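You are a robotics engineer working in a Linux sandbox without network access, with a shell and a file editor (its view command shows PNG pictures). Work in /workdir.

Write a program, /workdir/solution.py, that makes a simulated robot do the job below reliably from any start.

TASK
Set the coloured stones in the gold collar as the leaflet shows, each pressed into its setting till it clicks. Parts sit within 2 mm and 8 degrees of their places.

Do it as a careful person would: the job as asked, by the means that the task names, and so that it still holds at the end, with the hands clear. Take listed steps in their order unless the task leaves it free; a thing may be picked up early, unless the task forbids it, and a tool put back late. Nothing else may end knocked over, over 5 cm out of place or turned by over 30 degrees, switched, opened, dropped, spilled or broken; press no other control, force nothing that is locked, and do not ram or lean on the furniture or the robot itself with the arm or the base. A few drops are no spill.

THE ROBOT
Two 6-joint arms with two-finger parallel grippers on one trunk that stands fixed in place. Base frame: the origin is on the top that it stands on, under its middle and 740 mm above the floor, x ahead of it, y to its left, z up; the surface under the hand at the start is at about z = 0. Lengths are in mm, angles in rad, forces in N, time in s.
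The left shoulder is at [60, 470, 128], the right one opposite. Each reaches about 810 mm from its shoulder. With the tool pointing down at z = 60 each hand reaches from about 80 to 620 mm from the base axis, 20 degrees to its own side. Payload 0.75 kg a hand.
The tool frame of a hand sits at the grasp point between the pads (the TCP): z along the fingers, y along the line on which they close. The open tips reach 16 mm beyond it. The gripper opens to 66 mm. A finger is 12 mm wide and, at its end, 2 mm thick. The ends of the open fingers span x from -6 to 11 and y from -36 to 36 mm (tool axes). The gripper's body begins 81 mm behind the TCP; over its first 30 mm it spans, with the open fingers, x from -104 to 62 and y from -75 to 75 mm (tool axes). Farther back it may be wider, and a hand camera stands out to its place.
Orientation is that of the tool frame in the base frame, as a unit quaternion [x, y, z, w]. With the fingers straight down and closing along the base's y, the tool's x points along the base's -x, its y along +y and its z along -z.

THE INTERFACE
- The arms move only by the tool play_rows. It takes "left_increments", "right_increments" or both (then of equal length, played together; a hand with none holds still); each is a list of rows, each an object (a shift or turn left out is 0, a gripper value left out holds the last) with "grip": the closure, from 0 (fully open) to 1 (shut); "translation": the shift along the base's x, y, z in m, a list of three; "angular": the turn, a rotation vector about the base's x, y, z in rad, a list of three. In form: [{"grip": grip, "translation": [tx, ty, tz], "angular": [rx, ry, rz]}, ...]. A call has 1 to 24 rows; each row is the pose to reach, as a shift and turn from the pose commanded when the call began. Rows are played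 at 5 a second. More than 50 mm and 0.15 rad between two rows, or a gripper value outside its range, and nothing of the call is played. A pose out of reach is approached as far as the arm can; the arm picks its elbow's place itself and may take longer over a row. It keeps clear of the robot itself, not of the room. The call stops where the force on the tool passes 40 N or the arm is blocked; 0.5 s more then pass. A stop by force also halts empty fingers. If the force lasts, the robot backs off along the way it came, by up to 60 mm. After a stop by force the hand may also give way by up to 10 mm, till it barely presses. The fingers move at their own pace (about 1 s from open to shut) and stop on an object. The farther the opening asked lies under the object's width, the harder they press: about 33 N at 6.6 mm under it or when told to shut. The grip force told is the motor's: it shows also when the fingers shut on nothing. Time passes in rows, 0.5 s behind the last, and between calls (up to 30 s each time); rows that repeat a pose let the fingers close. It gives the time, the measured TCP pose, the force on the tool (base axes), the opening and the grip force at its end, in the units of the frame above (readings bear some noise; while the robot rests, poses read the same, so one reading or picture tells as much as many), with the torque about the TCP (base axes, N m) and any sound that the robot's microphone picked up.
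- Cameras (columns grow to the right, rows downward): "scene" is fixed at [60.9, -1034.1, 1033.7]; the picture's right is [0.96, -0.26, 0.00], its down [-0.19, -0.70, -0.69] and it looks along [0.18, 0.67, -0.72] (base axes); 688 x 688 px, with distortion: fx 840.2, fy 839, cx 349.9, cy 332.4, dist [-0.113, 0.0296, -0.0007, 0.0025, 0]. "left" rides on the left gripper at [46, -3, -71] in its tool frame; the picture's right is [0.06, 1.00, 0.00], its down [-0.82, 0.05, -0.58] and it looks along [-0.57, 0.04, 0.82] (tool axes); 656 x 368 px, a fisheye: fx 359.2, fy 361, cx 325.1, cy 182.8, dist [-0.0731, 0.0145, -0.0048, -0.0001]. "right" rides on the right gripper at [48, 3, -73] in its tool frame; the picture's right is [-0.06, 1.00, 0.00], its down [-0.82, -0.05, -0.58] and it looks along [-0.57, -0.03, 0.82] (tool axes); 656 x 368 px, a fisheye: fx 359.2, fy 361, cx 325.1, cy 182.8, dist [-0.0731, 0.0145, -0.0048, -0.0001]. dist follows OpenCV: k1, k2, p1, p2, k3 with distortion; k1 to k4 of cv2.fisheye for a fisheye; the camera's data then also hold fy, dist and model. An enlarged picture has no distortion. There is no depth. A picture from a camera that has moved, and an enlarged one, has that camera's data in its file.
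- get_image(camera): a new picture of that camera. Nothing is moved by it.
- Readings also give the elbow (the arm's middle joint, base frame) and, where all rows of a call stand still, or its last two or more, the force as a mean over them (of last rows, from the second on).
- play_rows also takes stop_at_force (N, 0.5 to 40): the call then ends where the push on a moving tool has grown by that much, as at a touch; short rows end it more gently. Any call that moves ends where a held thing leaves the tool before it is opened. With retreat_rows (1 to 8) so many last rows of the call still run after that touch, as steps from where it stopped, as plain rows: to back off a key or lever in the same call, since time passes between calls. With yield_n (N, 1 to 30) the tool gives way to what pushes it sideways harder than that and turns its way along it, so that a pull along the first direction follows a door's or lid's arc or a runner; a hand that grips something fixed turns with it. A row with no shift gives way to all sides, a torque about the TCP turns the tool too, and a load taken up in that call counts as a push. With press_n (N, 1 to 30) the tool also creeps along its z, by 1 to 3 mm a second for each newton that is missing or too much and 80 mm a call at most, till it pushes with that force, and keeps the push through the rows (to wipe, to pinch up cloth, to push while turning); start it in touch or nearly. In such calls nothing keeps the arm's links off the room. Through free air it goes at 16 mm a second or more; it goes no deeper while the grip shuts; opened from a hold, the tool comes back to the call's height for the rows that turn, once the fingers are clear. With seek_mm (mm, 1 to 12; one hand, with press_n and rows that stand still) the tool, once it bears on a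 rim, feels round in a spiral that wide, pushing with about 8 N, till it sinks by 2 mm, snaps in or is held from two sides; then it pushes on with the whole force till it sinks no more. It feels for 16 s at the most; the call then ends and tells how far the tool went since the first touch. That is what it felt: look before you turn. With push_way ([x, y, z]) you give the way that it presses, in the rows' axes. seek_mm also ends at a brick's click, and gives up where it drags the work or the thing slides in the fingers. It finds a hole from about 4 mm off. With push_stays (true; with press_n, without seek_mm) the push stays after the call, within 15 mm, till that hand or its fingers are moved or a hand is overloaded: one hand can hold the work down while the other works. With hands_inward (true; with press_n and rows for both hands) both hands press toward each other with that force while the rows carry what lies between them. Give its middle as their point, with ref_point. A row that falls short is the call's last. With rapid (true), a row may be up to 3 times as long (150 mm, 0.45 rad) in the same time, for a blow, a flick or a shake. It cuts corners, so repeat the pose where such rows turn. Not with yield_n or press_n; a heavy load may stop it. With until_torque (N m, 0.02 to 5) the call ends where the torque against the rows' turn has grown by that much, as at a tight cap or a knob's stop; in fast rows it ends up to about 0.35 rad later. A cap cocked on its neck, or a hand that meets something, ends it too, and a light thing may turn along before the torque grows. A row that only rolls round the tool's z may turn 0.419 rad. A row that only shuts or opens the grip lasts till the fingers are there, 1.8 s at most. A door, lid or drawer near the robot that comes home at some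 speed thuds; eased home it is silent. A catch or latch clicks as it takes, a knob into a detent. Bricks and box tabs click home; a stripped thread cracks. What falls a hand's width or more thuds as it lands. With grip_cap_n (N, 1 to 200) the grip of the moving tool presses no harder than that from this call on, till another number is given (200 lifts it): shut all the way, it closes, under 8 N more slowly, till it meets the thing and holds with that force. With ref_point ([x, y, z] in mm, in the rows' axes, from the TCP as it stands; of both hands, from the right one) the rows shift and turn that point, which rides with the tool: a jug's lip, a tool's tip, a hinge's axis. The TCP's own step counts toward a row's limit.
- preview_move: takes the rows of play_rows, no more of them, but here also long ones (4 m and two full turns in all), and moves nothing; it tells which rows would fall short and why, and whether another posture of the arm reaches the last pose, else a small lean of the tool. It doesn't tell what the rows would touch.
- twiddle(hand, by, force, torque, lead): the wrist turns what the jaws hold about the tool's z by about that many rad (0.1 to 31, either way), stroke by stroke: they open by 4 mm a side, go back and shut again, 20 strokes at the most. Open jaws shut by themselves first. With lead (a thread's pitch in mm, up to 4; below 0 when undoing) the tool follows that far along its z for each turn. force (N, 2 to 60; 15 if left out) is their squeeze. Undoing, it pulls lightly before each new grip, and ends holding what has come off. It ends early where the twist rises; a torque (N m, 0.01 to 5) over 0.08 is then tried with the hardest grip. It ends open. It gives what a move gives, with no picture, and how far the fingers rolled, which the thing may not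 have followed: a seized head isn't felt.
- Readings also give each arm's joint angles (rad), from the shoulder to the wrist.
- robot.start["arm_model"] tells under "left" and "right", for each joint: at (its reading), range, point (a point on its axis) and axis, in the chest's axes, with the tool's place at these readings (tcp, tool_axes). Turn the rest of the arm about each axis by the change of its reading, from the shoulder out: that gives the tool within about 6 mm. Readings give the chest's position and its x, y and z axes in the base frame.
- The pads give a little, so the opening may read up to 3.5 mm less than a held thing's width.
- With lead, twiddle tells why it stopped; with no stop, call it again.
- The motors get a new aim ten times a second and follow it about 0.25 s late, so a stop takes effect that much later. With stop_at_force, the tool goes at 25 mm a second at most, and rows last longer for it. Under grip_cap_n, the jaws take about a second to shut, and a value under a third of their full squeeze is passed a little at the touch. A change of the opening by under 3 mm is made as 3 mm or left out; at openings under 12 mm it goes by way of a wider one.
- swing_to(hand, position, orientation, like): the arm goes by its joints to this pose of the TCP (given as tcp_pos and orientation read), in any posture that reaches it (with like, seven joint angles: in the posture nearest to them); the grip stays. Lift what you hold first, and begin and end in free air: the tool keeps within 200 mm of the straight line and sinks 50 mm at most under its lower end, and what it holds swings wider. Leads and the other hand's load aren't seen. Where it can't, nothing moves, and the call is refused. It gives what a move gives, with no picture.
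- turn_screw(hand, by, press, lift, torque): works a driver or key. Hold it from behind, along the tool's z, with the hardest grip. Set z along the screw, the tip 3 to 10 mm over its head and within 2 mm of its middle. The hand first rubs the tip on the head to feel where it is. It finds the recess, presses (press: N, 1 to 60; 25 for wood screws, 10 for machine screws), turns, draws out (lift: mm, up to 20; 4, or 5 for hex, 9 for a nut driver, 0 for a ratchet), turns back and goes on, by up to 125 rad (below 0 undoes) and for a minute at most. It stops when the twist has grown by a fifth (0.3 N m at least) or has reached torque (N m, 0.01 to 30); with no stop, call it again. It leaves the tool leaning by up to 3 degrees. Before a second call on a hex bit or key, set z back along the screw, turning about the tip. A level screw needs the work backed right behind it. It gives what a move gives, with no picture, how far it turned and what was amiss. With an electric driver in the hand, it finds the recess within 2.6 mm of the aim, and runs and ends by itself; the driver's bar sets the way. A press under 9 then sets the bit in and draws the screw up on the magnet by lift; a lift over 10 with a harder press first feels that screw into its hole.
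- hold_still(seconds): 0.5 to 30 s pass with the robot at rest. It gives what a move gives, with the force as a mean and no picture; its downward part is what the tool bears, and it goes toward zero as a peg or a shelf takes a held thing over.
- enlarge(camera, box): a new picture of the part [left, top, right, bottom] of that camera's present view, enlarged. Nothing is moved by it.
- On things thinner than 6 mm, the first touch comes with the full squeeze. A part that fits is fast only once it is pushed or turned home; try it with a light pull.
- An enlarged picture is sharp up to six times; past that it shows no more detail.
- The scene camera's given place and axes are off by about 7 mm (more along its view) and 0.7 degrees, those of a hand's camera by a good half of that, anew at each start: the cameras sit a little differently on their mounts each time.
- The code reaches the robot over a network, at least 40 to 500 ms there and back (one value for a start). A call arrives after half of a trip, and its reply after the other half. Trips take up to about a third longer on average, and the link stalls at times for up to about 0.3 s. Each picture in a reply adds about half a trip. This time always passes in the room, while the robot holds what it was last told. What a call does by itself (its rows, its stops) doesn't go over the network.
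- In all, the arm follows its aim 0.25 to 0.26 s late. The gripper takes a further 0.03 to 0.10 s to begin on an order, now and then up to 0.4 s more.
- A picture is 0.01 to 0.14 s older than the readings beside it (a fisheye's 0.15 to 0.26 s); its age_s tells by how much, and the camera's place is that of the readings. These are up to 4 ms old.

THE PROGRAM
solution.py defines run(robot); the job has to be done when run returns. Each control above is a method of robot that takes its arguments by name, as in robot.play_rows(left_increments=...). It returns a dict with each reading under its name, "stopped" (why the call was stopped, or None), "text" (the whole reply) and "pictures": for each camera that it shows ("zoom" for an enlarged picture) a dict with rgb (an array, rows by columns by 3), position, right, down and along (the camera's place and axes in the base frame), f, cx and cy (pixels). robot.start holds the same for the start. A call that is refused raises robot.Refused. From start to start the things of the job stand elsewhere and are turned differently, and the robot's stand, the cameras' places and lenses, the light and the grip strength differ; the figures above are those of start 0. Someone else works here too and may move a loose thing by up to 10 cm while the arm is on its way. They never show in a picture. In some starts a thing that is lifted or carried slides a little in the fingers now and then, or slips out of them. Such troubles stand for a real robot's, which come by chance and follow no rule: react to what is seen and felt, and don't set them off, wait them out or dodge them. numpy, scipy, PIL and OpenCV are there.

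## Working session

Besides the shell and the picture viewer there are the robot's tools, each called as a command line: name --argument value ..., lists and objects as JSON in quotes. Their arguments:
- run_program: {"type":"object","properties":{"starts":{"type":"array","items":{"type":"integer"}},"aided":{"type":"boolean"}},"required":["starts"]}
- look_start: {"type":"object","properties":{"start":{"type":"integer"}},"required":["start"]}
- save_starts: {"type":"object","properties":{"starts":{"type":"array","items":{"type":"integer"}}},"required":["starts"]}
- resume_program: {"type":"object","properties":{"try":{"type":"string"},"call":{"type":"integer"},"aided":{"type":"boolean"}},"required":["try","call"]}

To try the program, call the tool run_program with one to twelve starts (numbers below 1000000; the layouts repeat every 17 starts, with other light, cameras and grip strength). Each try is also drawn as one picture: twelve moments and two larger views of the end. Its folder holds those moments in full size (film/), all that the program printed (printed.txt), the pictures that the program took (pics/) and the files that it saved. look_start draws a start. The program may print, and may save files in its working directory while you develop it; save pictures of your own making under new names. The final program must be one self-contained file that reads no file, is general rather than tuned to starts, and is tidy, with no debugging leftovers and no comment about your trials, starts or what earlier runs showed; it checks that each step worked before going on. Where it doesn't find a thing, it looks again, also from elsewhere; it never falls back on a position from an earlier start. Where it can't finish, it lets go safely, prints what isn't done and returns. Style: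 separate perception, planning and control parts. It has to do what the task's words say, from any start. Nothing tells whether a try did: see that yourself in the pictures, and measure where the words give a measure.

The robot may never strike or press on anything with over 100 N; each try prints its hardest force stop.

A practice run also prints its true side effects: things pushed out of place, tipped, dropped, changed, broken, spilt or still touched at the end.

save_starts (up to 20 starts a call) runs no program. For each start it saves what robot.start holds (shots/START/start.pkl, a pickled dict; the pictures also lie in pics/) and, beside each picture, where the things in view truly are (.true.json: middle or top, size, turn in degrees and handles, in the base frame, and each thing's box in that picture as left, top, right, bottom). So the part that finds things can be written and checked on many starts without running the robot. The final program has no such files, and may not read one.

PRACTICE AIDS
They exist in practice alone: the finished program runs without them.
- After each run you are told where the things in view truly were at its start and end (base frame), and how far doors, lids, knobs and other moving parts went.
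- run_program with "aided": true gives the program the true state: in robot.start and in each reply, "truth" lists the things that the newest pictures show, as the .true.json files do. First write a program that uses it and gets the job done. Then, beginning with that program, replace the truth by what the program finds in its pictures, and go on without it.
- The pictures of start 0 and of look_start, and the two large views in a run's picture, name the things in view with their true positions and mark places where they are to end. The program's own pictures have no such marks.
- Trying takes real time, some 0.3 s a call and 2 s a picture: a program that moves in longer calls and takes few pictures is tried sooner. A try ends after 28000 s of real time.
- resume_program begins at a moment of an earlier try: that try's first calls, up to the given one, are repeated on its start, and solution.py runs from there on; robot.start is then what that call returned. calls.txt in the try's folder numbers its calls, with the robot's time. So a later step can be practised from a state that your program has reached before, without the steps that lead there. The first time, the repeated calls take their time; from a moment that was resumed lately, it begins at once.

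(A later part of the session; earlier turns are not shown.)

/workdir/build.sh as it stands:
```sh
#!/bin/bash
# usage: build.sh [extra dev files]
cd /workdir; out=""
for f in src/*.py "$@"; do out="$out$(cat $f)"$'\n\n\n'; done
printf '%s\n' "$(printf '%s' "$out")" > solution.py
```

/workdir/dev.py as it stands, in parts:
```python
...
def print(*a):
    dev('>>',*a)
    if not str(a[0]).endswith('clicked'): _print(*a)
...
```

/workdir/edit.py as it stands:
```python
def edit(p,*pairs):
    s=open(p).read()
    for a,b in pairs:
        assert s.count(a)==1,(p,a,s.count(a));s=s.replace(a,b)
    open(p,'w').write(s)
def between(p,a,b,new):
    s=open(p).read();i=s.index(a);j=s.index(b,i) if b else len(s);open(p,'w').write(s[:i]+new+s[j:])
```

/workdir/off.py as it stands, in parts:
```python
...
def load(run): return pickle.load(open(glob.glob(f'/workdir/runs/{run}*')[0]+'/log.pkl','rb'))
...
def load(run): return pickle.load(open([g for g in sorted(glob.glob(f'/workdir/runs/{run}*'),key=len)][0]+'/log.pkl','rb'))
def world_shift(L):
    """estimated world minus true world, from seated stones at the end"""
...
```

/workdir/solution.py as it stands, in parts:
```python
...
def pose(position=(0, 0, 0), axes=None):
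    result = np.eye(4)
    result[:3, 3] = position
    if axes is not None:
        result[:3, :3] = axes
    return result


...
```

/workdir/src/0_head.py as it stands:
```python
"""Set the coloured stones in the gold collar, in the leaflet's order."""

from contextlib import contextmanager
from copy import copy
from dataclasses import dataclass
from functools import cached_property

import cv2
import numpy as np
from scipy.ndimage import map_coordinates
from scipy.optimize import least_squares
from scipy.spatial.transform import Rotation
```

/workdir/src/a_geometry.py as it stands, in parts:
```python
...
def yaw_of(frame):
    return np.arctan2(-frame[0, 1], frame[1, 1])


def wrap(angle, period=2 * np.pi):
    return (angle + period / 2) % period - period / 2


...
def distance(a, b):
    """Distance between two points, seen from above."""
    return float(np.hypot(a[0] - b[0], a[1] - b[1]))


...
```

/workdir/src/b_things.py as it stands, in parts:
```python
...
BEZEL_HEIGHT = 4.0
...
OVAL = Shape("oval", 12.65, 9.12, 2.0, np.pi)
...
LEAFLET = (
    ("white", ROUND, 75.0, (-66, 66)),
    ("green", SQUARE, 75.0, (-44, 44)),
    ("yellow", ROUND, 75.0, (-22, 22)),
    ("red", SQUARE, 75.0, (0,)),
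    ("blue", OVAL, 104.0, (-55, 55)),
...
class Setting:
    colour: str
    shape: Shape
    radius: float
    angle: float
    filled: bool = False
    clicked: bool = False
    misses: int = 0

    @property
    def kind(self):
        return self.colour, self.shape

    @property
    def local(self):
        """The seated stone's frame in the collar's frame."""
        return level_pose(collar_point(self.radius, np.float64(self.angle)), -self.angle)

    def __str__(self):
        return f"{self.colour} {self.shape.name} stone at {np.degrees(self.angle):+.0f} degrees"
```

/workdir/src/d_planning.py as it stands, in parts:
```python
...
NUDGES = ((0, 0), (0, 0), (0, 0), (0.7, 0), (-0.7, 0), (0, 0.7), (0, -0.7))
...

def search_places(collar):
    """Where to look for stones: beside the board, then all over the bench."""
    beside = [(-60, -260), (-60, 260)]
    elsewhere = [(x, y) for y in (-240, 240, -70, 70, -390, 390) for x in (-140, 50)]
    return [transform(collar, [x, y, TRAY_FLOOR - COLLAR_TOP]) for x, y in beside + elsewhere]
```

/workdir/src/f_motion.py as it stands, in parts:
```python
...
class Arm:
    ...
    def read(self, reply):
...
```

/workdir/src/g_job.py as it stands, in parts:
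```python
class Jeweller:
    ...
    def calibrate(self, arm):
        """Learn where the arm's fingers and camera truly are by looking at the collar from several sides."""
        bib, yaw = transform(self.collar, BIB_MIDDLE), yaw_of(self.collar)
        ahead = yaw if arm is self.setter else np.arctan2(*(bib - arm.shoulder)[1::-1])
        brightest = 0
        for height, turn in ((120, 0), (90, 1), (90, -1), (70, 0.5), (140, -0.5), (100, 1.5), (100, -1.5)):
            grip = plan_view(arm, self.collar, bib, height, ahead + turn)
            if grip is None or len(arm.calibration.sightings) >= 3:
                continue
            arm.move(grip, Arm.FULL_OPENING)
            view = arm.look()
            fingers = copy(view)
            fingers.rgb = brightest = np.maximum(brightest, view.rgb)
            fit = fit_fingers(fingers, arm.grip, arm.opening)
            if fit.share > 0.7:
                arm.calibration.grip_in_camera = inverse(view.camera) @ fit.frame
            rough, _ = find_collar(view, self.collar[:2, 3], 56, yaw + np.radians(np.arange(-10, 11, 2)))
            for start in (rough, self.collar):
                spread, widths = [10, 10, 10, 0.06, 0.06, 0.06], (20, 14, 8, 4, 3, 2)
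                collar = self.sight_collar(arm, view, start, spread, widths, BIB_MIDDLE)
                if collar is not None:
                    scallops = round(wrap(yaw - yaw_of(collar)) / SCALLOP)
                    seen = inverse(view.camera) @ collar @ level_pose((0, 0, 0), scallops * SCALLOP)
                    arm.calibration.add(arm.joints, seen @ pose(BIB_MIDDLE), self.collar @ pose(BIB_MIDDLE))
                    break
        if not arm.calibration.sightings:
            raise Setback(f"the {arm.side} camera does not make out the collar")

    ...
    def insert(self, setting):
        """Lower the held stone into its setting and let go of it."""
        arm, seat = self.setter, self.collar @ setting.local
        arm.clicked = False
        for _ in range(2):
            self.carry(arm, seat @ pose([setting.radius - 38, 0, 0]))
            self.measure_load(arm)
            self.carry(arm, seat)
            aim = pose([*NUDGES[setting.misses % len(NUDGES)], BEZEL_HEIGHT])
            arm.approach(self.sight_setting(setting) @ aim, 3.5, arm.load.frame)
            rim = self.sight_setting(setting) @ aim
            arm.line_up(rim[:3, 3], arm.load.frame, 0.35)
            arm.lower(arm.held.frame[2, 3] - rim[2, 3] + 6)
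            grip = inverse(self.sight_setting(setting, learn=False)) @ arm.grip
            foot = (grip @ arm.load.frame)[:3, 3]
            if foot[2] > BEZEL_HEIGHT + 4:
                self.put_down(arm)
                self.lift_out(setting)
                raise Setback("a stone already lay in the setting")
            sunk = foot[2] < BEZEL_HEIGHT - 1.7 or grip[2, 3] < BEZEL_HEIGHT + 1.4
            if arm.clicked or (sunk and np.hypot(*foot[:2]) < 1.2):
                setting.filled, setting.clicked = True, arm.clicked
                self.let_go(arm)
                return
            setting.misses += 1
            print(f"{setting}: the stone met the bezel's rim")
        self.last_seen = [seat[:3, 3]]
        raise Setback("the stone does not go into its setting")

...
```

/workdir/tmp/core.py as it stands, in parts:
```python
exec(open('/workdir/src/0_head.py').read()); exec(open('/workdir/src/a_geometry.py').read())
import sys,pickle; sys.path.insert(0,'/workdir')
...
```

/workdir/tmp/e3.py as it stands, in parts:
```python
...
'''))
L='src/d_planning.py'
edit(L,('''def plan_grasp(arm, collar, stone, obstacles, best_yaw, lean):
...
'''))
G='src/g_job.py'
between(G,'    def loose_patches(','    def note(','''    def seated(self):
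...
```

run_program --starts '[5034,5006,5100,5103,5104,1013]' --aided true

```text
start 5034: the program ran to its end; ended at 1287 s after 783 calls; force stops 0; side effects: none; picture: runs/048_start5034/film.png
truly, at the start (base frame, mm): white round stone middle [338.0, -325.0, 10.0], turned -94.0 degrees; green square stone middle [259.0, 216.0, 10.0], turned 121.0 degrees; yellow round stone middle [309.0, 246.0, 10.0], turned 58.0 degrees; red square stone middle [357.0, -369.0, 10.0], turned -60.0 degrees; yellow round stone middle [282.0, -312.0, 10.0], turned -24.0 degrees; green square stone middle [299.0, 149.0, 10.0], turned 116.0 degrees; white round stone middle [321.0, -401.0, 10.0], turned 59.0 degrees; blue oval stone middle [348.0, 178.0, 10.0], turned 93.0 degrees; teal oval stone middle [353.0, 226.0, 10.0], turned 11.0 degrees; red oval stone middle [304.0, 197.0, 10.0], turned 29.0 degrees; red oval stone middle [246.0, -344.0, 10.0], turned 19.0 degrees; teal oval stone middle [255.0, 168.0, 10.0], turned -48.0 degrees; blue oval stone middle [265.0, -388.0, 10.0], turned -3.0 degrees; white ladybird earring middle [409.0, 447.0, 5.0], turned -48.0 degrees; red ladybird earring middle [344.0, 446.0, 5.0], turned -132.0 degrees; green ladybird earring middle [412.0, 373.0, 5.0], turned -109.0 degrees
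truly, at the end (base frame, mm): white round stone middle [284.0, -139.0, 27.0], turned -108.0 degrees; green square stone middle [261.0, -18.0, 27.0], turned 136.0 degrees; yellow round stone middle [245.0, -42.0, 27.0], turned 58.0 degrees; red square stone middle [240.0, -70.0, 27.0], turned 180.0 degrees; yellow round stone middle [245.0, -98.0, 27.0], turned -22.0 degrees; green square stone middle [261.0, -122.0, 27.0], turned 134.0 degrees; white round stone middle [284.0, -2.0, 27.0], turned 58.0 degrees; blue oval stone middle [255.0, -155.0, 27.0], turned 145.0 degrees; teal oval stone middle [228.0, -13.0, 27.0], turned 57.0 degrees; red oval stone middle [213.0, -50.0, 27.0], turned 80.0 degrees; red oval stone middle [213.0, -90.0, 27.0], turned 100.0 degrees; teal oval stone middle [228.0, -127.0, 27.0], turned -58.0 degrees; blue oval stone middle [255.0, 15.0, 27.0], turned 35.0 degrees; red ladybird earring middle [344.0, 446.0, 5.0], turned -132.0 degrees; white ladybird earring middle [339.0, 379.0, 5.0], turned -102.0 degrees; red ladybird earring middle [274.0, 376.0, 5.0], turned -67.0 degrees
blue oval stone at -55 degrees: the stone met the bezel's rim
All stones are set and have clicked.

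start 5006: the program ran to its end; ended at 1419 s after 789 calls; force stops 0; side effects: none; picture: runs/048_start5006/film.png
truly, at the start (base frame, mm): white round stone middle [274.0, -297.0, 10.0], turned -98.0 degrees; green square stone middle [371.0, 248.0, 10.0], turned 57.0 degrees; yellow round stone middle [420.0, 217.0, 10.0], turned -5.0 degrees; red square stone middle [289.0, -342.0, 10.0], turned -65.0 degrees; yellow round stone middle [218.0, -279.0, 10.0], turned -29.0 degrees; green square stone middle [329.0, 182.0, 10.0], turned 53.0 degrees; white round stone middle [251.0, -371.0, 10.0], turned 54.0 degrees; blue oval stone middle [378.0, 151.0, 10.0], turned 30.0 degrees; teal oval stone middle [423.0, 169.0, 10.0], turned -52.0 degrees; red oval stone middle [375.0, 199.0, 10.0], turned -34.0 degrees; red oval stone middle [180.0, -308.0, 10.0], turned 15.0 degrees; teal oval stone middle [327.0, 230.0, 10.0], turned -111.0 degrees; blue oval stone middle [195.0, -354.0, 10.0], turned -7.0 degrees; white ladybird earring middle [409.0, 447.0, 5.0], turned -48.0 degrees; red ladybird earring middle [344.0, 446.0, 5.0], turned -132.0 degrees; green ladybird earring middle [412.0, 373.0, 5.0], turned -109.0 degrees
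truly, at the end (base frame, mm): white round stone middle [284.0, -139.0, 27.0], turned -99.0 degrees; green square stone middle [261.0, -18.0, 27.0], turned 44.0 degrees; yellow round stone middle [245.0, -42.0, 27.0], turned -7.0 degrees; red square stone middle [240.0, -70.0, 27.0], turned -90.0 degrees; yellow round stone middle [245.0, -98.0, 27.0], turned -30.0 degrees; green square stone middle [261.0, -122.0, 27.0], turned 44.0 degrees; white round stone middle [284.0, -2.0, 27.0], turned 56.0 degrees; blue oval stone middle [255.0, -155.0, 27.0], turned -36.0 degrees; teal oval stone middle [228.0, -127.0, 27.0], turned -57.0 degrees; red oval stone middle [213.0, -50.0, 27.0], turned -102.0 degrees; red oval stone middle [213.0, -90.0, 27.0], turned 101.0 degrees; teal oval stone middle [228.0, -13.0, 27.0], turned -118.0 degrees; blue oval stone middle [255.0, 15.0, 27.0], turned 35.0 degrees; red ladybird earring middle [344.0, 446.0, 5.0], turned -132.0 degrees; red ladybird earring middle [271.0, 449.0, 5.0], turned -129.0 degrees; white ladybird earring middle [339.0, 379.0, 5.0], turned -102.0 degrees
All stones are set and have clicked.

start 5100: the program ran to its end; ended at 1326 s after 758 calls; force stops 0; side effects: none; picture: runs/048_start5100/film.png
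truly, at the start (base frame, mm): white round stone middle [321.0, -398.0, 10.0], turned -91.0 degrees; green square stone middle [154.0, 143.0, 10.0], turned 80.0 degrees; yellow round stone middle [211.0, 133.0, 10.0], turned 17.0 degrees; red square stone middle [342.0, -441.0, 10.0], turned -58.0 degrees; yellow round stone middle [264.0, -388.0, 10.0], turned -22.0 degrees; green square stone middle [140.0, 66.0, 10.0], turned 75.0 degrees; white round stone middle [307.0, -475.0, 10.0], turned 62.0 degrees; blue oval stone middle [197.0, 56.0, 10.0], turned 52.0 degrees; teal oval stone middle [231.0, 90.0, 10.0], turned -29.0 degrees; red oval stone middle [175.0, 100.0, 10.0], turned -11.0 degrees; red oval stone middle [229.0, -421.0, 10.0], turned 22.0 degrees; teal oval stone middle [119.0, 110.0, 10.0], turned -89.0 degrees; blue oval stone middle [250.0, -465.0, 10.0], turned 0.0 degrees; leaflet middle [554.0, 560.0, 133.0], turned -90.0 degrees; stone tray middle [286.0, -431.0, 6.0], turned -100.0 degrees; white ladybird earring middle [409.0, 347.0, 5.0], turned -48.0 degrees
truly, at the end (base frame, mm): white round stone middle [284.0, -239.0, 27.0], turned -100.0 degrees; green square stone middle [261.0, -118.0, 27.0], turned 45.0 degrees; yellow round stone middle [245.0, -142.0, 27.0], turned 16.0 degrees; red square stone middle [240.0, -170.0, 27.0], turned 180.0 degrees; yellow round stone middle [245.0, -198.0, 27.0], turned -22.0 degrees; green square stone middle [261.0, -222.0, 27.0], turned 44.0 degrees; white round stone middle [284.0, -102.0, 27.0], turned 62.0 degrees; blue oval stone middle [255.0, -255.0, 27.0], turned -40.0 degrees; teal oval stone middle [228.0, -227.0, 27.0], turned -59.0 degrees; red oval stone middle [213.0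, -150.0, 27.0], turned -101.0 degrees; red oval stone middle [213.0, -190.0, 27.0], turned 101.0 degrees; teal oval stone middle [228.0, -113.0, 27.0], turned -123.0 degrees; blue oval stone middle [255.0, -85.0, 27.0], turned 31.0 degrees; stone tray middle [286.0, -431.0, 6.0], turned -100.0 degrees; drying card middle [275.0, 560.0, 6.0], turned -90.0 degrees; red ladybird earring middle [344.0, 346.0, 5.0], turned -132.0 degrees
white round stone at -66 degrees: the stone is not where it was
All stones are set and have clicked.

start 5103: the program ran to its end; ended at 1599 s after 805 calls; force stops 0; side effects: none; picture: runs/048_start5103/film.png
truly, at the start (base frame, mm): white round stone middle [301.0, -368.0, 10.0], turned -76.0 degrees; green square stone middle [214.0, 180.0, 10.0], turned 92.0 degrees; yellow round stone middle [272.0, 182.0, 10.0], turned 30.0 degrees; red square stone middle [333.0, -405.0, 10.0], turned -42.0 degrees; yellow round stone middle [244.0, -374.0, 10.0], turned -6.0 degrees; green square stone middle [217.0, 102.0, 10.0], turned 88.0 degrees; white round stone middle [309.0, -446.0, 10.0], turned 77.0 degrees; blue oval stone middle [275.0, 104.0, 10.0], turned 64.0 degrees; teal oval stone middle [302.0, 145.0, 10.0], turned -17.0 degrees; red oval stone middle [245.0, 142.0, 10.0], turned 1.0 degrees; red oval stone middle [219.0, -415.0, 10.0], turned 37.0 degrees; teal oval stone middle [188.0, 140.0, 10.0], turned -77.0 degrees; blue oval stone middle [251.0, -451.0, 10.0], turned 15.0 degrees; white ladybird earring middle [409.0, 397.0, 5.0], turned -48.0 degrees; red ladybird earring middle [344.0, 396.0, 5.0], turned -132.0 degrees; leaflet middle [554.0, 610.0, 133.0], turned -90.0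 degrees
truly, at the end (base frame, mm): white round stone middle [284.0, -189.0, 27.0], turned -78.0 degrees; green square stone middle [261.0, -68.0, 27.0], turned 136.0 degrees; yellow round stone middle [245.0, -92.0, 27.0], turned 31.0 degrees; red square stone middle [240.0, -120.0, 27.0], turned 91.0 degrees; yellow round stone middle [245.0, -148.0, 27.0], turned -6.0 degrees; green square stone middle [261.0, -172.0, 27.0], turned 45.0 degrees; white round stone middle [284.0, -51.0, 27.0], turned 79.0 degrees; blue oval stone middle [255.0, -205.0, 27.0], turned 143.0 degrees; teal oval stone middle [228.0, -63.0, 27.0], turned -123.0 degrees; red oval stone middle [213.0, -140.0, 27.0], turned -79.0 degrees; red oval stone middle [213.0, -100.0, 27.0], turned 80.0 degrees; teal oval stone middle [228.0, -177.0, 27.0], turned -57.0 degrees; blue oval stone middle [255.0, -35.0, 27.0], turned 35.0 degrees; stone tray middle [276.0, -410.0, 6.0], turned -85.0 degrees; red ladybird earring middle [344.0, 396.0, 5.0], turned -132.0 degrees; green ladybird earring middle [207.0, 401.0, 5.0], turned -127.0 degrees
All stones are set and have clicked.

start 5104: the program ran to its end; ended at 1307 s after 794 calls; force stops 0; side effects: none; picture: runs/048_start5104/film.png
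truly, at the start (base frame, mm): white round stone middle [359.0, -316.0, 10.0], turned -88.0 degrees; green square stone middle [241.0, 258.0, 10.0], turned 65.0 degrees; yellow round stone middle [294.0, 234.0, 10.0], turned 3.0 degrees; red square stone middle [382.0, -358.0, 10.0], turned -55.0 degrees; yellow round stone middle [301.0, -309.0, 10.0], turned -18.0 degrees; green square stone middle [208.0, 187.0, 10.0], turned 61.0 degrees; white round stone middle [350.0, -393.0, 10.0], turned 65.0 degrees; blue oval stone middle [261.0, 163.0, 10.0], turned 37.0 degrees; teal oval stone middle [303.0, 186.0, 10.0], turned -44.0 degrees; red oval stone middle [251.0, 210.0, 10.0], turned -26.0 degrees; red oval stone middle [269.0, -345.0, 10.0], turned 25.0 degrees; teal oval stone middle [199.0, 234.0, 10.0], turned -104.0 degrees; blue oval stone middle [292.0, -387.0, 10.0], turned 3.0 degrees; white ladybird earring middle [409.0, 447.0, 5.0], turned -48.0 degrees; red ladybird earring middle [344.0, 446.0, 5.0], turned -132.0 degrees; green ladybird earring middle [412.0, 373.0, 5.0], turned -109.0 degrees
truly, at the end (base frame, mm): white round stone middle [284.0, -139.0, 27.0], turned -118.0 degrees; green square stone middle [261.0, -18.0, 27.0], turned 46.0 degrees; yellow round stone middle [245.0, -42.0, 27.0], turned 3.0 degrees; red square stone middle [240.0, -70.0, 27.0], turned -179.0 degrees; yellow round stone middle [245.0, -98.0, 27.0], turned -17.0 degrees; green square stone middle [261.0, -122.0, 27.0], turned 44.0 degrees; white round stone middle [284.0, -1.0, 27.0], turned 80.0 degrees; blue oval stone middle [255.0, -155.0, 27.0], turned -33.0 degrees; teal oval stone middle [228.0, -127.0, 27.0], turned -55.0 degrees; red oval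 stone middle [213.0, -50.0, 27.0], turned -98.0 degrees; red oval stone middle [213.0, -90.0, 27.0], turned 103.0 degrees; teal oval stone middle [228.0, -13.0, 27.0], turned -122.0 degrees; blue oval stone middle [255.0, 15.0, 27.0], turned 35.0 degrees; red ladybird earring middle [344.0, 446.0, 5.0], turned -132.0 degrees; red ladybird earring middle [271.0, 449.0, 5.0], turned -129.0 degrees; white ladybird earring middle [338.0, 379.0, 5.0], turned -102.0 degrees
All stones are set and have clicked.

start 1013: the program ran to its end; ended at 1366 s after 851 calls; force stops 0; side effects: none; picture: runs/048_start1013/film.png
truly, at the start (base frame, mm): white round stone middle [300.0, -286.0, 10.0], turned -95.0 degrees; green square stone middle [240.0, 238.0, 10.0], turned 79.0 degrees; yellow round stone middle [297.0, 227.0, 10.0], turned 17.0 degrees; red square stone middle [318.0, -330.0, 10.0], turned -61.0 degrees; yellow round stone middle [244.0, -272.0, 10.0], turned -25.0 degrees; green square stone middle [226.0, 161.0, 10.0], turned 75.0 degrees; white round stone middle [282.0, -361.0, 10.0], turned 58.0 degrees; blue oval stone middle [283.0, 151.0, 10.0], turned 52.0 degrees; teal oval stone middle [318.0, 184.0, 10.0], turned -30.0 degrees; red oval stone middle [262.0, 194.0, 10.0], turned -12.0 degrees; red oval stone middle [207.0, -303.0, 10.0], turned 18.0 degrees; teal oval stone middle [206.0, 205.0, 10.0], turned -89.0 degrees; blue oval stone middle [225.0, -348.0, 10.0], turned -4.0 degrees; white ladybird earring middle [409.0, 447.0, 5.0], turned -48.0 degrees; red ladybird earring middle [344.0, 446.0, 5.0], turned -132.0 degrees; green ladybird earring middle [412.0, 373.0, 5.0], turned -109.0 degrees
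truly, at the end (base frame, mm): white round stone middle [284.0, -139.0, 27.0], turned -100.0 degrees; green square stone middle [261.0, -18.0, 27.0], turned 46.0 degrees; yellow round stone middle [245.0, -42.0, 27.0], turned 16.0 degrees; red square stone middle [240.0, -70.0, 27.0], turned -1.0 degrees; yellow round stone middle [245.0, -98.0, 27.0], turned -26.0 degrees; green square stone middle [261.0, -122.0, 27.0], turned 44.0 degrees; white round stone middle [284.0, -2.0, 27.0], turned 58.0 degrees; blue oval stone middle [255.0, -155.0, 27.0], turned -35.0 degrees; teal oval stone middle [228.0, -127.0, 27.0], turned -57.0 degrees; red oval stone middle [213.0, -50.0, 27.0], turned -101.0 degrees; red oval stone middle [213.0, -90.0, 27.0], turned 101.0 degrees; teal oval stone middle [228.0, -13.0, 27.0], turned -123.0 degrees; blue oval stone middle [255.0, 15.0, 27.0], turned 36.0 degrees; red ladybird earring middle [271.0, 449.0, 5.0], turned -129.0 degrees; white ladybird earring middle [339.0, 379.0, 5.0], turned -102.0 degrees; green ladybird earring middle [207.0, 451.0, 5.0], turned -127.0 degrees
white round stone at -66 degrees: the stone is not where it was
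green square stone at -44 degrees: the stone met the bezel's rim
green square stone at -44 degrees: the stone met the bezel's rim
green square stone at -44 degrees: the stone does not go into its setting
green square stone at -44 degrees: the stone met the bezel's rim
All stones are set and have clicked.
```

```bash
cd /workdir; ./build.sh; cat > tmp/g1.py <<'E'
exec(open('/workdir/off.py').read())
S=[Setting(c,s,r,np.radians(a)) for c,s,r,an in LEAFLET for a in an]
rows=[]
for p in sorted(glob.glob('runs/04[8]*/log.pkl')+glob.glob('runs/03[678]*/log.pkl')+glob.glob('runs/02[239]*/log.pkl')+glob.glob('runs/030*/log.pkl')):
    L=pickle.load(open(p,'rb'))[0]
    try: sh=world_shift(L)
    except Exception: continue
    if np.isnan(sh).any(): continue
    for s in S:
        if s.shape is not OVAL: continue
        c=(L[-1]['collar']@s.local)[:3,3]-sh;seq=[]
        for l in L:
            for t in l['truth'] or []:
                if t['name']==f'{s.colour} oval stone' and distance(t['centre'],c)<5 and t['centre'][2]<40:
                    seq.append((l['tag'],int(wrap(t['yaw']+np.degrees(s.angle)-90,180))))
        d={}
        for k,v in seq: d[k]=v
        if seq and 'sits' in d: rows.append((p[5:-8],s.colour,round(np.degrees(s.angle)),d.get('insert'),d.get('sits'),d.get('go_over',d.get('press_home')),seq[-1][1]))
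for r in rows:
    if abs(r[-1])>=3: print(r)
for pre in(('02','030'),('036','037','038','048')):
    a=np.array([[np.nan if x is None else x for x in r[3:]] for r in rows if r[0].startswith(pre)],float);print(pre,len(a),np.nanmean(a,0),np.nanstd(a,0),np.nanmax(np.abs(a),0))
E
python tmp/g1.py; grep -v TEXT runs/048_start1013/dev.txt | grep -n -B16 "met the bezel" | cut -c1-150 | head -90
```

```text
('022_start16', 'teal', -33, 4, 4, 4, 4)
('022_start16', 'teal', 33, -5, -5, -5, -5)
('022_start3', 'blue', -55, -4, -4, -4, -4)
('023_start103', 'red', -11, -5, -5, -5, -5)
('023_start103', 'red', 11, 1, -3, -3, -3)
('023_start658', 'red', -11, 3, 3, 3, 3)
('029_start10', 'blue', 55, -3, -3, -3, -3)
('029_start10', 'teal', 33, -3, -3, -3, -3)
('029_start12', 'blue', -55, -3, -3, -3, -3)
('029_start12', 'blue', 55, -4, -4, -4, -4)
('029_start325', 'red', 11, 0, 0, -4, -4)
('029_start547', 'red', -11, 4, 4, 4, 4)
('037_start2001', 'blue', -55, -4, -4, -4, -4)
('037_start2005', 'blue', 55, -5, -5, -5, -5)
('038_start2001', 'red', -11, 0, 0, 3, 3)
('038_start2005', 'red', -11, 0, 8, 6, 5)
('048_start5006', 'teal', 33, 5, 5, 5, 5)
('048_start5100', 'blue', -55, -5, -5, -5, -5)
('048_start5100', 'blue', 55, -4, -4, -4, -4)
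('02', '030') 89 [-0.13 -0.18 -0.26 -0.26] [1.59 1.61 1.67 1.67] [5. 5. 5. 5.]
('036', '037', '038', '048') 57 [-0.04  0.12  0.23  0.21] [1.61 1.93 1.86 1.81] [5. 8. 6. 5.]
130-  lowered 7.5 [-50.64  24.76   1.03] 3.5 take
131-  picked green square stone [-0.53  0.    2.95] 14.5 call 174
132-  move off [-1.87  3.65 -0.48  0.73  0.43 -0.07] rise
133-  move off [-3.64  2.68 -0.85  0.23  0.02  0.08] carry
134- [34] call 177 right measure_load ('green square stone', [284.0, -95.0, 48.0], 44.0, 0)
135-  load (array([ 1.46, -0.17,  0.66]), array([-0. ,  0. , -0.1]))
136- [35] call 179 right insert ('green square stone', [262.0, -122.0, 48.0], 44.0, 1)
137-  collar [-0.02 -0.09  0.34 -0.06  0.06 -0.05] 241 0.69
138-  lined [-0.26  0.03  0.  ] call 180
139- [36] call 181 right insert ('green square stone', [261.0, -123.0, 35.0], 44.0, 1)
140-  collar [-0.28  0.13  0.55 -0.09  0.   -0.04] 218 0.7
141-  lined [-0.25  0.2   0.  ] call 184
142-  lowered 10.5 [-0.78  0.33  2.75] 11.8 insert
143- [37] call 186 right sits ('green square stone', [260.0, -124.0, 30.0], 44.0, 1)
144-  collar [-0.24  0.16  0.46 -0.02 -0.08  0.01] 207 0.7
145-  SITS square [-1.75 -0.27  2.34] gripz 2.3
146:>> green square stone at -44 degrees: the stone met the bezel's rim
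147- [38] call 189 right measure_load ('green square stone', [287.0, -99.0, 50.0], 44.0, 1)
148-  load (array([-0.02,  0.02,  0.08]), array([-0.  ,  0.  , -0.01]))
149- [39] call 191 right insert ('green square stone', [260.0, -124.0, 47.0], 44.0, 1)
150-  collar [-0.01 -0.    0.16 -0.05  0.06 -0.03] 231 0.68
151-  lined [0.58 0.35 0.  ] call 195
152- [40] call 196 right insert ('green square stone', [260.0, -123.0, 36.0], 44.0, 0)
153-  collar [-0.66  0.68  0.48  0.12  0.06  0.03] 218 0.71
154-  lined [ 0.19 -0.    0.  ] call 199
155-  lowered 10.3 [-0.69  1.47  2.63] 10.0 insert
156- [41] call 201 right sits ('green square stone', [259.0, -123.0, 30.0], 44.0, 1)
157-  collar [-0.06  0.14  0.33  0.03 -0.22  0.02] 212 0.72
158-  SITS square [-1.54  0.79  2.33] gripz 2.2
159:>> green square stone at -44 degrees: the stone met the bezel's rim
--
173-  lowered 6.0 [-47.75  22.92   4.12] 2.8 take
174-  lined [-0.23  0.47  0.  ] call 225
175-  lowered 7.4 [-47.15  22.02   2.31] 1.9 take
176-  picked green square stone [-0.33  0.    5.59] 14.5 call 227
177- [47] call 230 right measure_load ('green square stone', [285.0, -97.0, 48.0], 44.0, 0)
178-  load (array([ 0.81, -0.2 , -0.24]), array([ 0.02, -0.04,  0.13]))
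179- [48] call 232 right insert ('green square stone', [261.0, -125.0, 47.0], 44.0, 0)
180-  collar [-0.03  0.07  0.29  0.   -0.04 -0.04] 241 0.68
181-  lined [ 0.48 -0.5   0.  ] call 235
182- [49] call 236 right insert ('green square stone', [260.0, -122.0, 36.0], 44.0, 1)
183-  collar [-0.12 -0.48  0.36 -0.11 -0.01  0.  ] 223 0.69
184-  lined [-0.19  0.19  0.  ] call 241
185-  lowered 11.3 [-0.74 -0.28  2.47] 10.7 insert
186- [50] call 243 right sits ('green square stone', [260.0, -124.0, 30.0], 44.0, 1)
187-  collar [-0.21  0.22  0.33 -0.02 -0.1   0.01] 219 0.74
188-  SITS square [-1.77 -0.78  2.25] gripz 5.8
189:>> green square stone at -44 degrees: the stone met the bezel's rim
```

```bash
cd /workdir; cat > tmp/g2.py <<'E'
exec(open('/workdir/off.py').read())
S=[Setting(c,s,r,np.radians(a)) for c,s,r,an in LEAFLET for a in an]
rows=[]
for p in sorted(glob.glob('runs/04[8]*/log.pkl')+glob.glob('runs/03[678]*/log.pkl')+glob.glob('runs/02[239]*/log.pkl')+glob.glob('runs/030*/log.pkl')):
    L=pickle.load(open(p,'rb'))[0]
    try: sh=world_shift(L)
    except Exception: continue
    if np.isnan(sh).any(): continue
    for i,l in enumerate(L):
        if l['tag']!='sits' or l['load'][1]!='oval': continue
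        k=L[i-1];f=k['grip']@k['load'][2];s=min(S,key=lambda s:distance((k['collar']@s.local)[:3,3],f[:3,3]));seat=k['collar']@s.local
        T=[t for t in k['truth'] if t['name']==f'{s.colour} oval stone' and distance(t['centre']+sh,f[:3,3])<6]
        if not T: continue
        true=wrap(T[0]['yaw']+np.degrees(s.angle)-90,180)
        rows.append((p[5:-8],i,true,np.degrees(wrap(yaw_of(f)-yaw_of(seat),np.pi)),np.degrees(wrap(yaw_of(k['grip'])-yaw_of(seat),np.pi)),np.degrees(wrap(yaw_of(f)-yaw_of(k['grip']),np.pi))))
a=np.array([r[2:] for r in rows]);print(len(a),a.mean(0),a.std(0));print(np.corrcoef(a.T))
for r in rows:
    if abs(r[2])>=3: print(r[0],r[1],np.round(r[2:],1))
E
python tmp/g2.py; cat runs/04[8]*/dev.txt runs/03[678]*/dev.txt runs/02[239]*/dev.txt runs/030*/dev.txt | grep -A1 "SITS" | grep -B1 "met the bezel" | grep -v '^--' | paste - - | cut -c1-130
```

```text
149 [ 0.45 -0.08 -0.25  0.17] [5.19 0.21 1.87 1.85]
[[ 1.   -0.01 -0.02  0.02]
 [-0.01  1.    0.16 -0.05]
 [-0.02  0.16  1.   -0.99]
 [ 0.02 -0.05 -0.99  1.  ]]
023_start103 113 [-7.   0.   0.7 -0.7]
037_start2005 172 [62.  -0.2 -0.9  0.8]
048_start5006 108 [11.  -0.1 -0.  -0. ]
  SITS square [-1.75 -0.27  2.34] gripz 2.3	>> green square stone at -44 degrees: the stone met the bezel's rim
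  SITS square [-1.54  0.79  2.33] gripz 2.2	>> green square stone at -44 degrees: the stone met the bezel's rim
  SITS square [-1.77 -0.78  2.25] gripz 5.8	>> green square stone at -44 degrees: the stone met the bezel's rim
  SITS oval [-1.62 -0.94  2.04] gripz 4.2	>> blue oval stone at -55 degrees: the stone met the bezel's rim
  SITS round [-2.67  0.15  2.66] gripz 3.8	>> white round stone at +66 degrees: the stone met the bezel's rim
```

```bash
cd /workdir; cat > tmp/g1.py <<'E'
exec(open('/workdir/off.py').read())
S=[Setting(c,s,r,np.radians(a)) for c,s,r,an in LEAFLET for a in an]
for p in sorted(glob.glob('runs/04[8]*/log.pkl')+glob.glob('runs/03[678]*/log.pkl')+glob.glob('runs/02[239]*/log.pkl')+glob.glob('runs/030*/log.pkl')):
    L=pickle.load(open(p,'rb'))[0]
    try: sh=world_shift(L)
    except Exception: continue
    if np.isnan(sh).any(): continue
    for s in S:
        if s.shape is not OVAL: continue
        c=(L[-1]['collar']@s.local)[:3,3]-sh;seq=[]
        for i,l in enumerate(L):
            for t in l['truth'] or []:
                if t['name']==f'{s.colour} oval stone' and distance(t['centre'],c)<5 and t['centre'][2]<55:
                    seq.append((l['tag'][:4],int(wrap(t['yaw']+np.degrees(s.angle)-90,180)),int(t['centre'][2]),i))
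        if seq and abs(seq[-1][1])>=3: print(p[5:-8],s.colour,round(np.degrees(s.angle)),seq[0][3],[x[:3] for x in seq[:6]],seq[-1][1])
E
python tmp/g1.py
```

```text
022_start16 teal -33 86 [('inse', 0, 48), ('inse', 0, 36), ('sits', 0, 28), ('go_o', 5, 28), ('sigh', 4, 27), ('sigh', 4, 27)] 4
022_start16 teal 33 95 [('inse', 0, 47), ('inse', 0, 34), ('sits', -7, 28), ('go_o', -5, 28), ('sigh', -5, 27), ('sigh', -5, 27)] -5
022_start3 blue -55 68 [('inse', -1, 47), ('inse', -1, 35), ('sits', -1, 28), ('go_o', -4, 28), ('sigh', -4, 27), ('sigh', -4, 27)] -4
023_start103 red -11 111 [('inse', -7, 49), ('inse', -7, 35), ('sits', -7, 28), ('go_o', -6, 28), ('sigh', -5, 27), ('sigh', -5, 27)] -5
023_start103 red 11 120 [('inse', 0, 48), ('inse', 1, 34), ('sits', -3, 28), ('go_o', -3, 28)] -3
023_start658 red -11 152 [('inse', 0, 47), ('inse', 0, 33), ('sits', 0, 28), ('go_o', 3, 28), ('sigh', 3, 27), ('sigh', 3, 27)] 3
029_start10 blue 55 85 [('inse', 1, 47), ('inse', 1, 34), ('sits', 2, 28), ('go_o', -3, 28), ('sigh', -3, 27), ('sigh', -3, 27)] -3
029_start10 teal 33 103 [('inse', 0, 47), ('inse', 0, 34), ('sits', 0, 28), ('go_o', -3, 28), ('sigh', -3, 27), ('sigh', -3, 27)] -3
029_start12 blue -55 81 [('inse', -1, 47), ('inse', -1, 35), ('sits', 0, 28), ('go_o', -4, 28), ('sigh', -3, 27), ('sigh', -3, 27)] -3
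029_start12 blue 55 88 [('inse', 0, 47), ('inse', 0, 35), ('sits', 0, 28), ('go_o', -4, 28), ('sigh', -4, 27), ('sigh', -4, 27)] -4
029_start325 red 11 134 [('inse', 0, 48), ('inse', 0, 34), ('sits', 0, 29), ('go_o', -4, 28)] -4
029_start547 red -11 139 [('inse', 0, 47), ('inse', 0, 34), ('sits', 0, 29), ('go_o', 3, 28), ('sigh', 4, 27), ('sigh', 4, 27)] 4
037_start2001 blue -55 411 [('inse', 0, 48), ('inse', 0, 36), ('sits', -1, 29), ('go_o', -4, 28), ('pres', -4, 28), ('sigh', -4, 27)] -4
037_start2005 blue 55 222 [('inse', 0, 48), ('inse', 0, 35), ('sits', 0, 28), ('go_o', -5, 28), ('pres', -5, 28), ('sigh', -5, 27)] -5
038_start2001 red -11 240 [('inse', 0, 48), ('inse', 0, 35), ('sits', 0, 28), ('go_o', 3, 28), ('pres', 3, 28), ('surv', 3, 27)] 3
038_start2005 red -11 168 [('inse', 0, 48), ('inse', 0, 34), ('sits', 8, 29), ('go_o', 6, 28), ('pres', 6, 28), ('surv', 5, 27)] 5
048_start5006 teal 33 106 [('inse', 11, 49), ('inse', 11, 34), ('sits', 10, 29), ('go_o', 6, 28), ('pres', 6, 28), ('sigh', 5, 27)] 5
048_start5100 blue -55 77 [('inse', 0, 48), ('inse', -1, 35), ('sits', -1, 28), ('go_o', -5, 28), ('pres', -5, 28), ('sigh', -5, 27)] -5
048_start5100 blue 55 86 [('inse', 0, 35), ('sits', 0, 28), ('go_o', -5, 28), ('pres', -5, 28), ('sigh', -4, 27), ('sigh', -4, 27)] -4
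```

```bash
cd /workdir; PYTHONPATH=. python - <<'E'
from edit import *
G='src/g_job.py'
edit(G,('''            aim = pose([*NUDGES[setting.misses % len(NUDGES)], BEZEL_HEIGHT])
''','''            aim = pose([*plan_aim(setting), BEZEL_HEIGHT])
'''),('''            setting.misses += 1
''','''            setting.misses.append(foot[:2])
'''),
('''        """Learn where the arm's fingers and camera truly are by looking at the collar from several sides."""
''','''        """Learn where the arm's fingers and camera truly are by looking at the collar from several sides.

        The collar's turn need only be known to within whole scallops.
        """
'''))
edit('src/b_things.py',("    misses: int = 0\n","    misses: list = field(default_factory=list)\n"))
edit('src/0_head.py',("import dataclass\n","import dataclass, field\n"))
edit('src/d_planning.py',('''def search_places(''','''def plan_aim(setting):
    """Where to aim in a setting: against the offsets at which stones met its rim, and then round about."""
    drift = sum(setting.misses, np.zeros(2))
    return np.clip(-0.5 * drift, -1.5, 1.5) + NUDGES[len(setting.misses) % len(NUDGES)]


def search_places('''))
E
./build.sh; awk 'length>120{print FILENAME": "FNR}' solution.py; python - <<'E'
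exec(open('/workdir/solution.py').read())
s=Setting('red',OVAL,104,0.2);print(plan_aim(s))
for m in([-1.7,-.3],[-1.,.2],[0.,0.]): s.misses.append(np.array(m));print(plan_aim(s),pose([*plan_aim(s),4])[:3,3])
E
cp solution.py bak/solution_D.py; cp -r src bak/src_16; md5sum solution.py; grep -n "#" solution.py | grep -v -- "-----"
```

```text
[0. 0.]
[0.85 0.15] [0.85 0.15 4.  ]
[1.35 0.05] [1.35 0.05 4.  ]
[2.05 0.05] [2.05 0.05 4.  ]
7284b25464fb9f47605fa233d5ceab1d  solution.py
16:# Geometry (mm, rad; poses are 4 x 4 matrices)
109:# The things of the job
154:# The leaflet's steps: colour, shape, distance from the neck's middle, angles from the bib's middle.
261:# Perception
400:# --- Fingers (the grip frame has the tool's axes and lies midway between the fingers' ends) ---
458:# --- Collar ---
540:# --- Stones ---
546:# The outline of a held stone makes it seem this much farther from the camera, and higher, than it is.
549:# Ways in which a stone may lie: its tilt, give or take how much, and the handicap on its misfit.
768:# Planning
908:# Control
1284:    # --- Sharing the bench ---
1320:    # --- Finding the collar ---
1409:    # --- Finding stones ---
1486:    # --- Handling stones ---
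```

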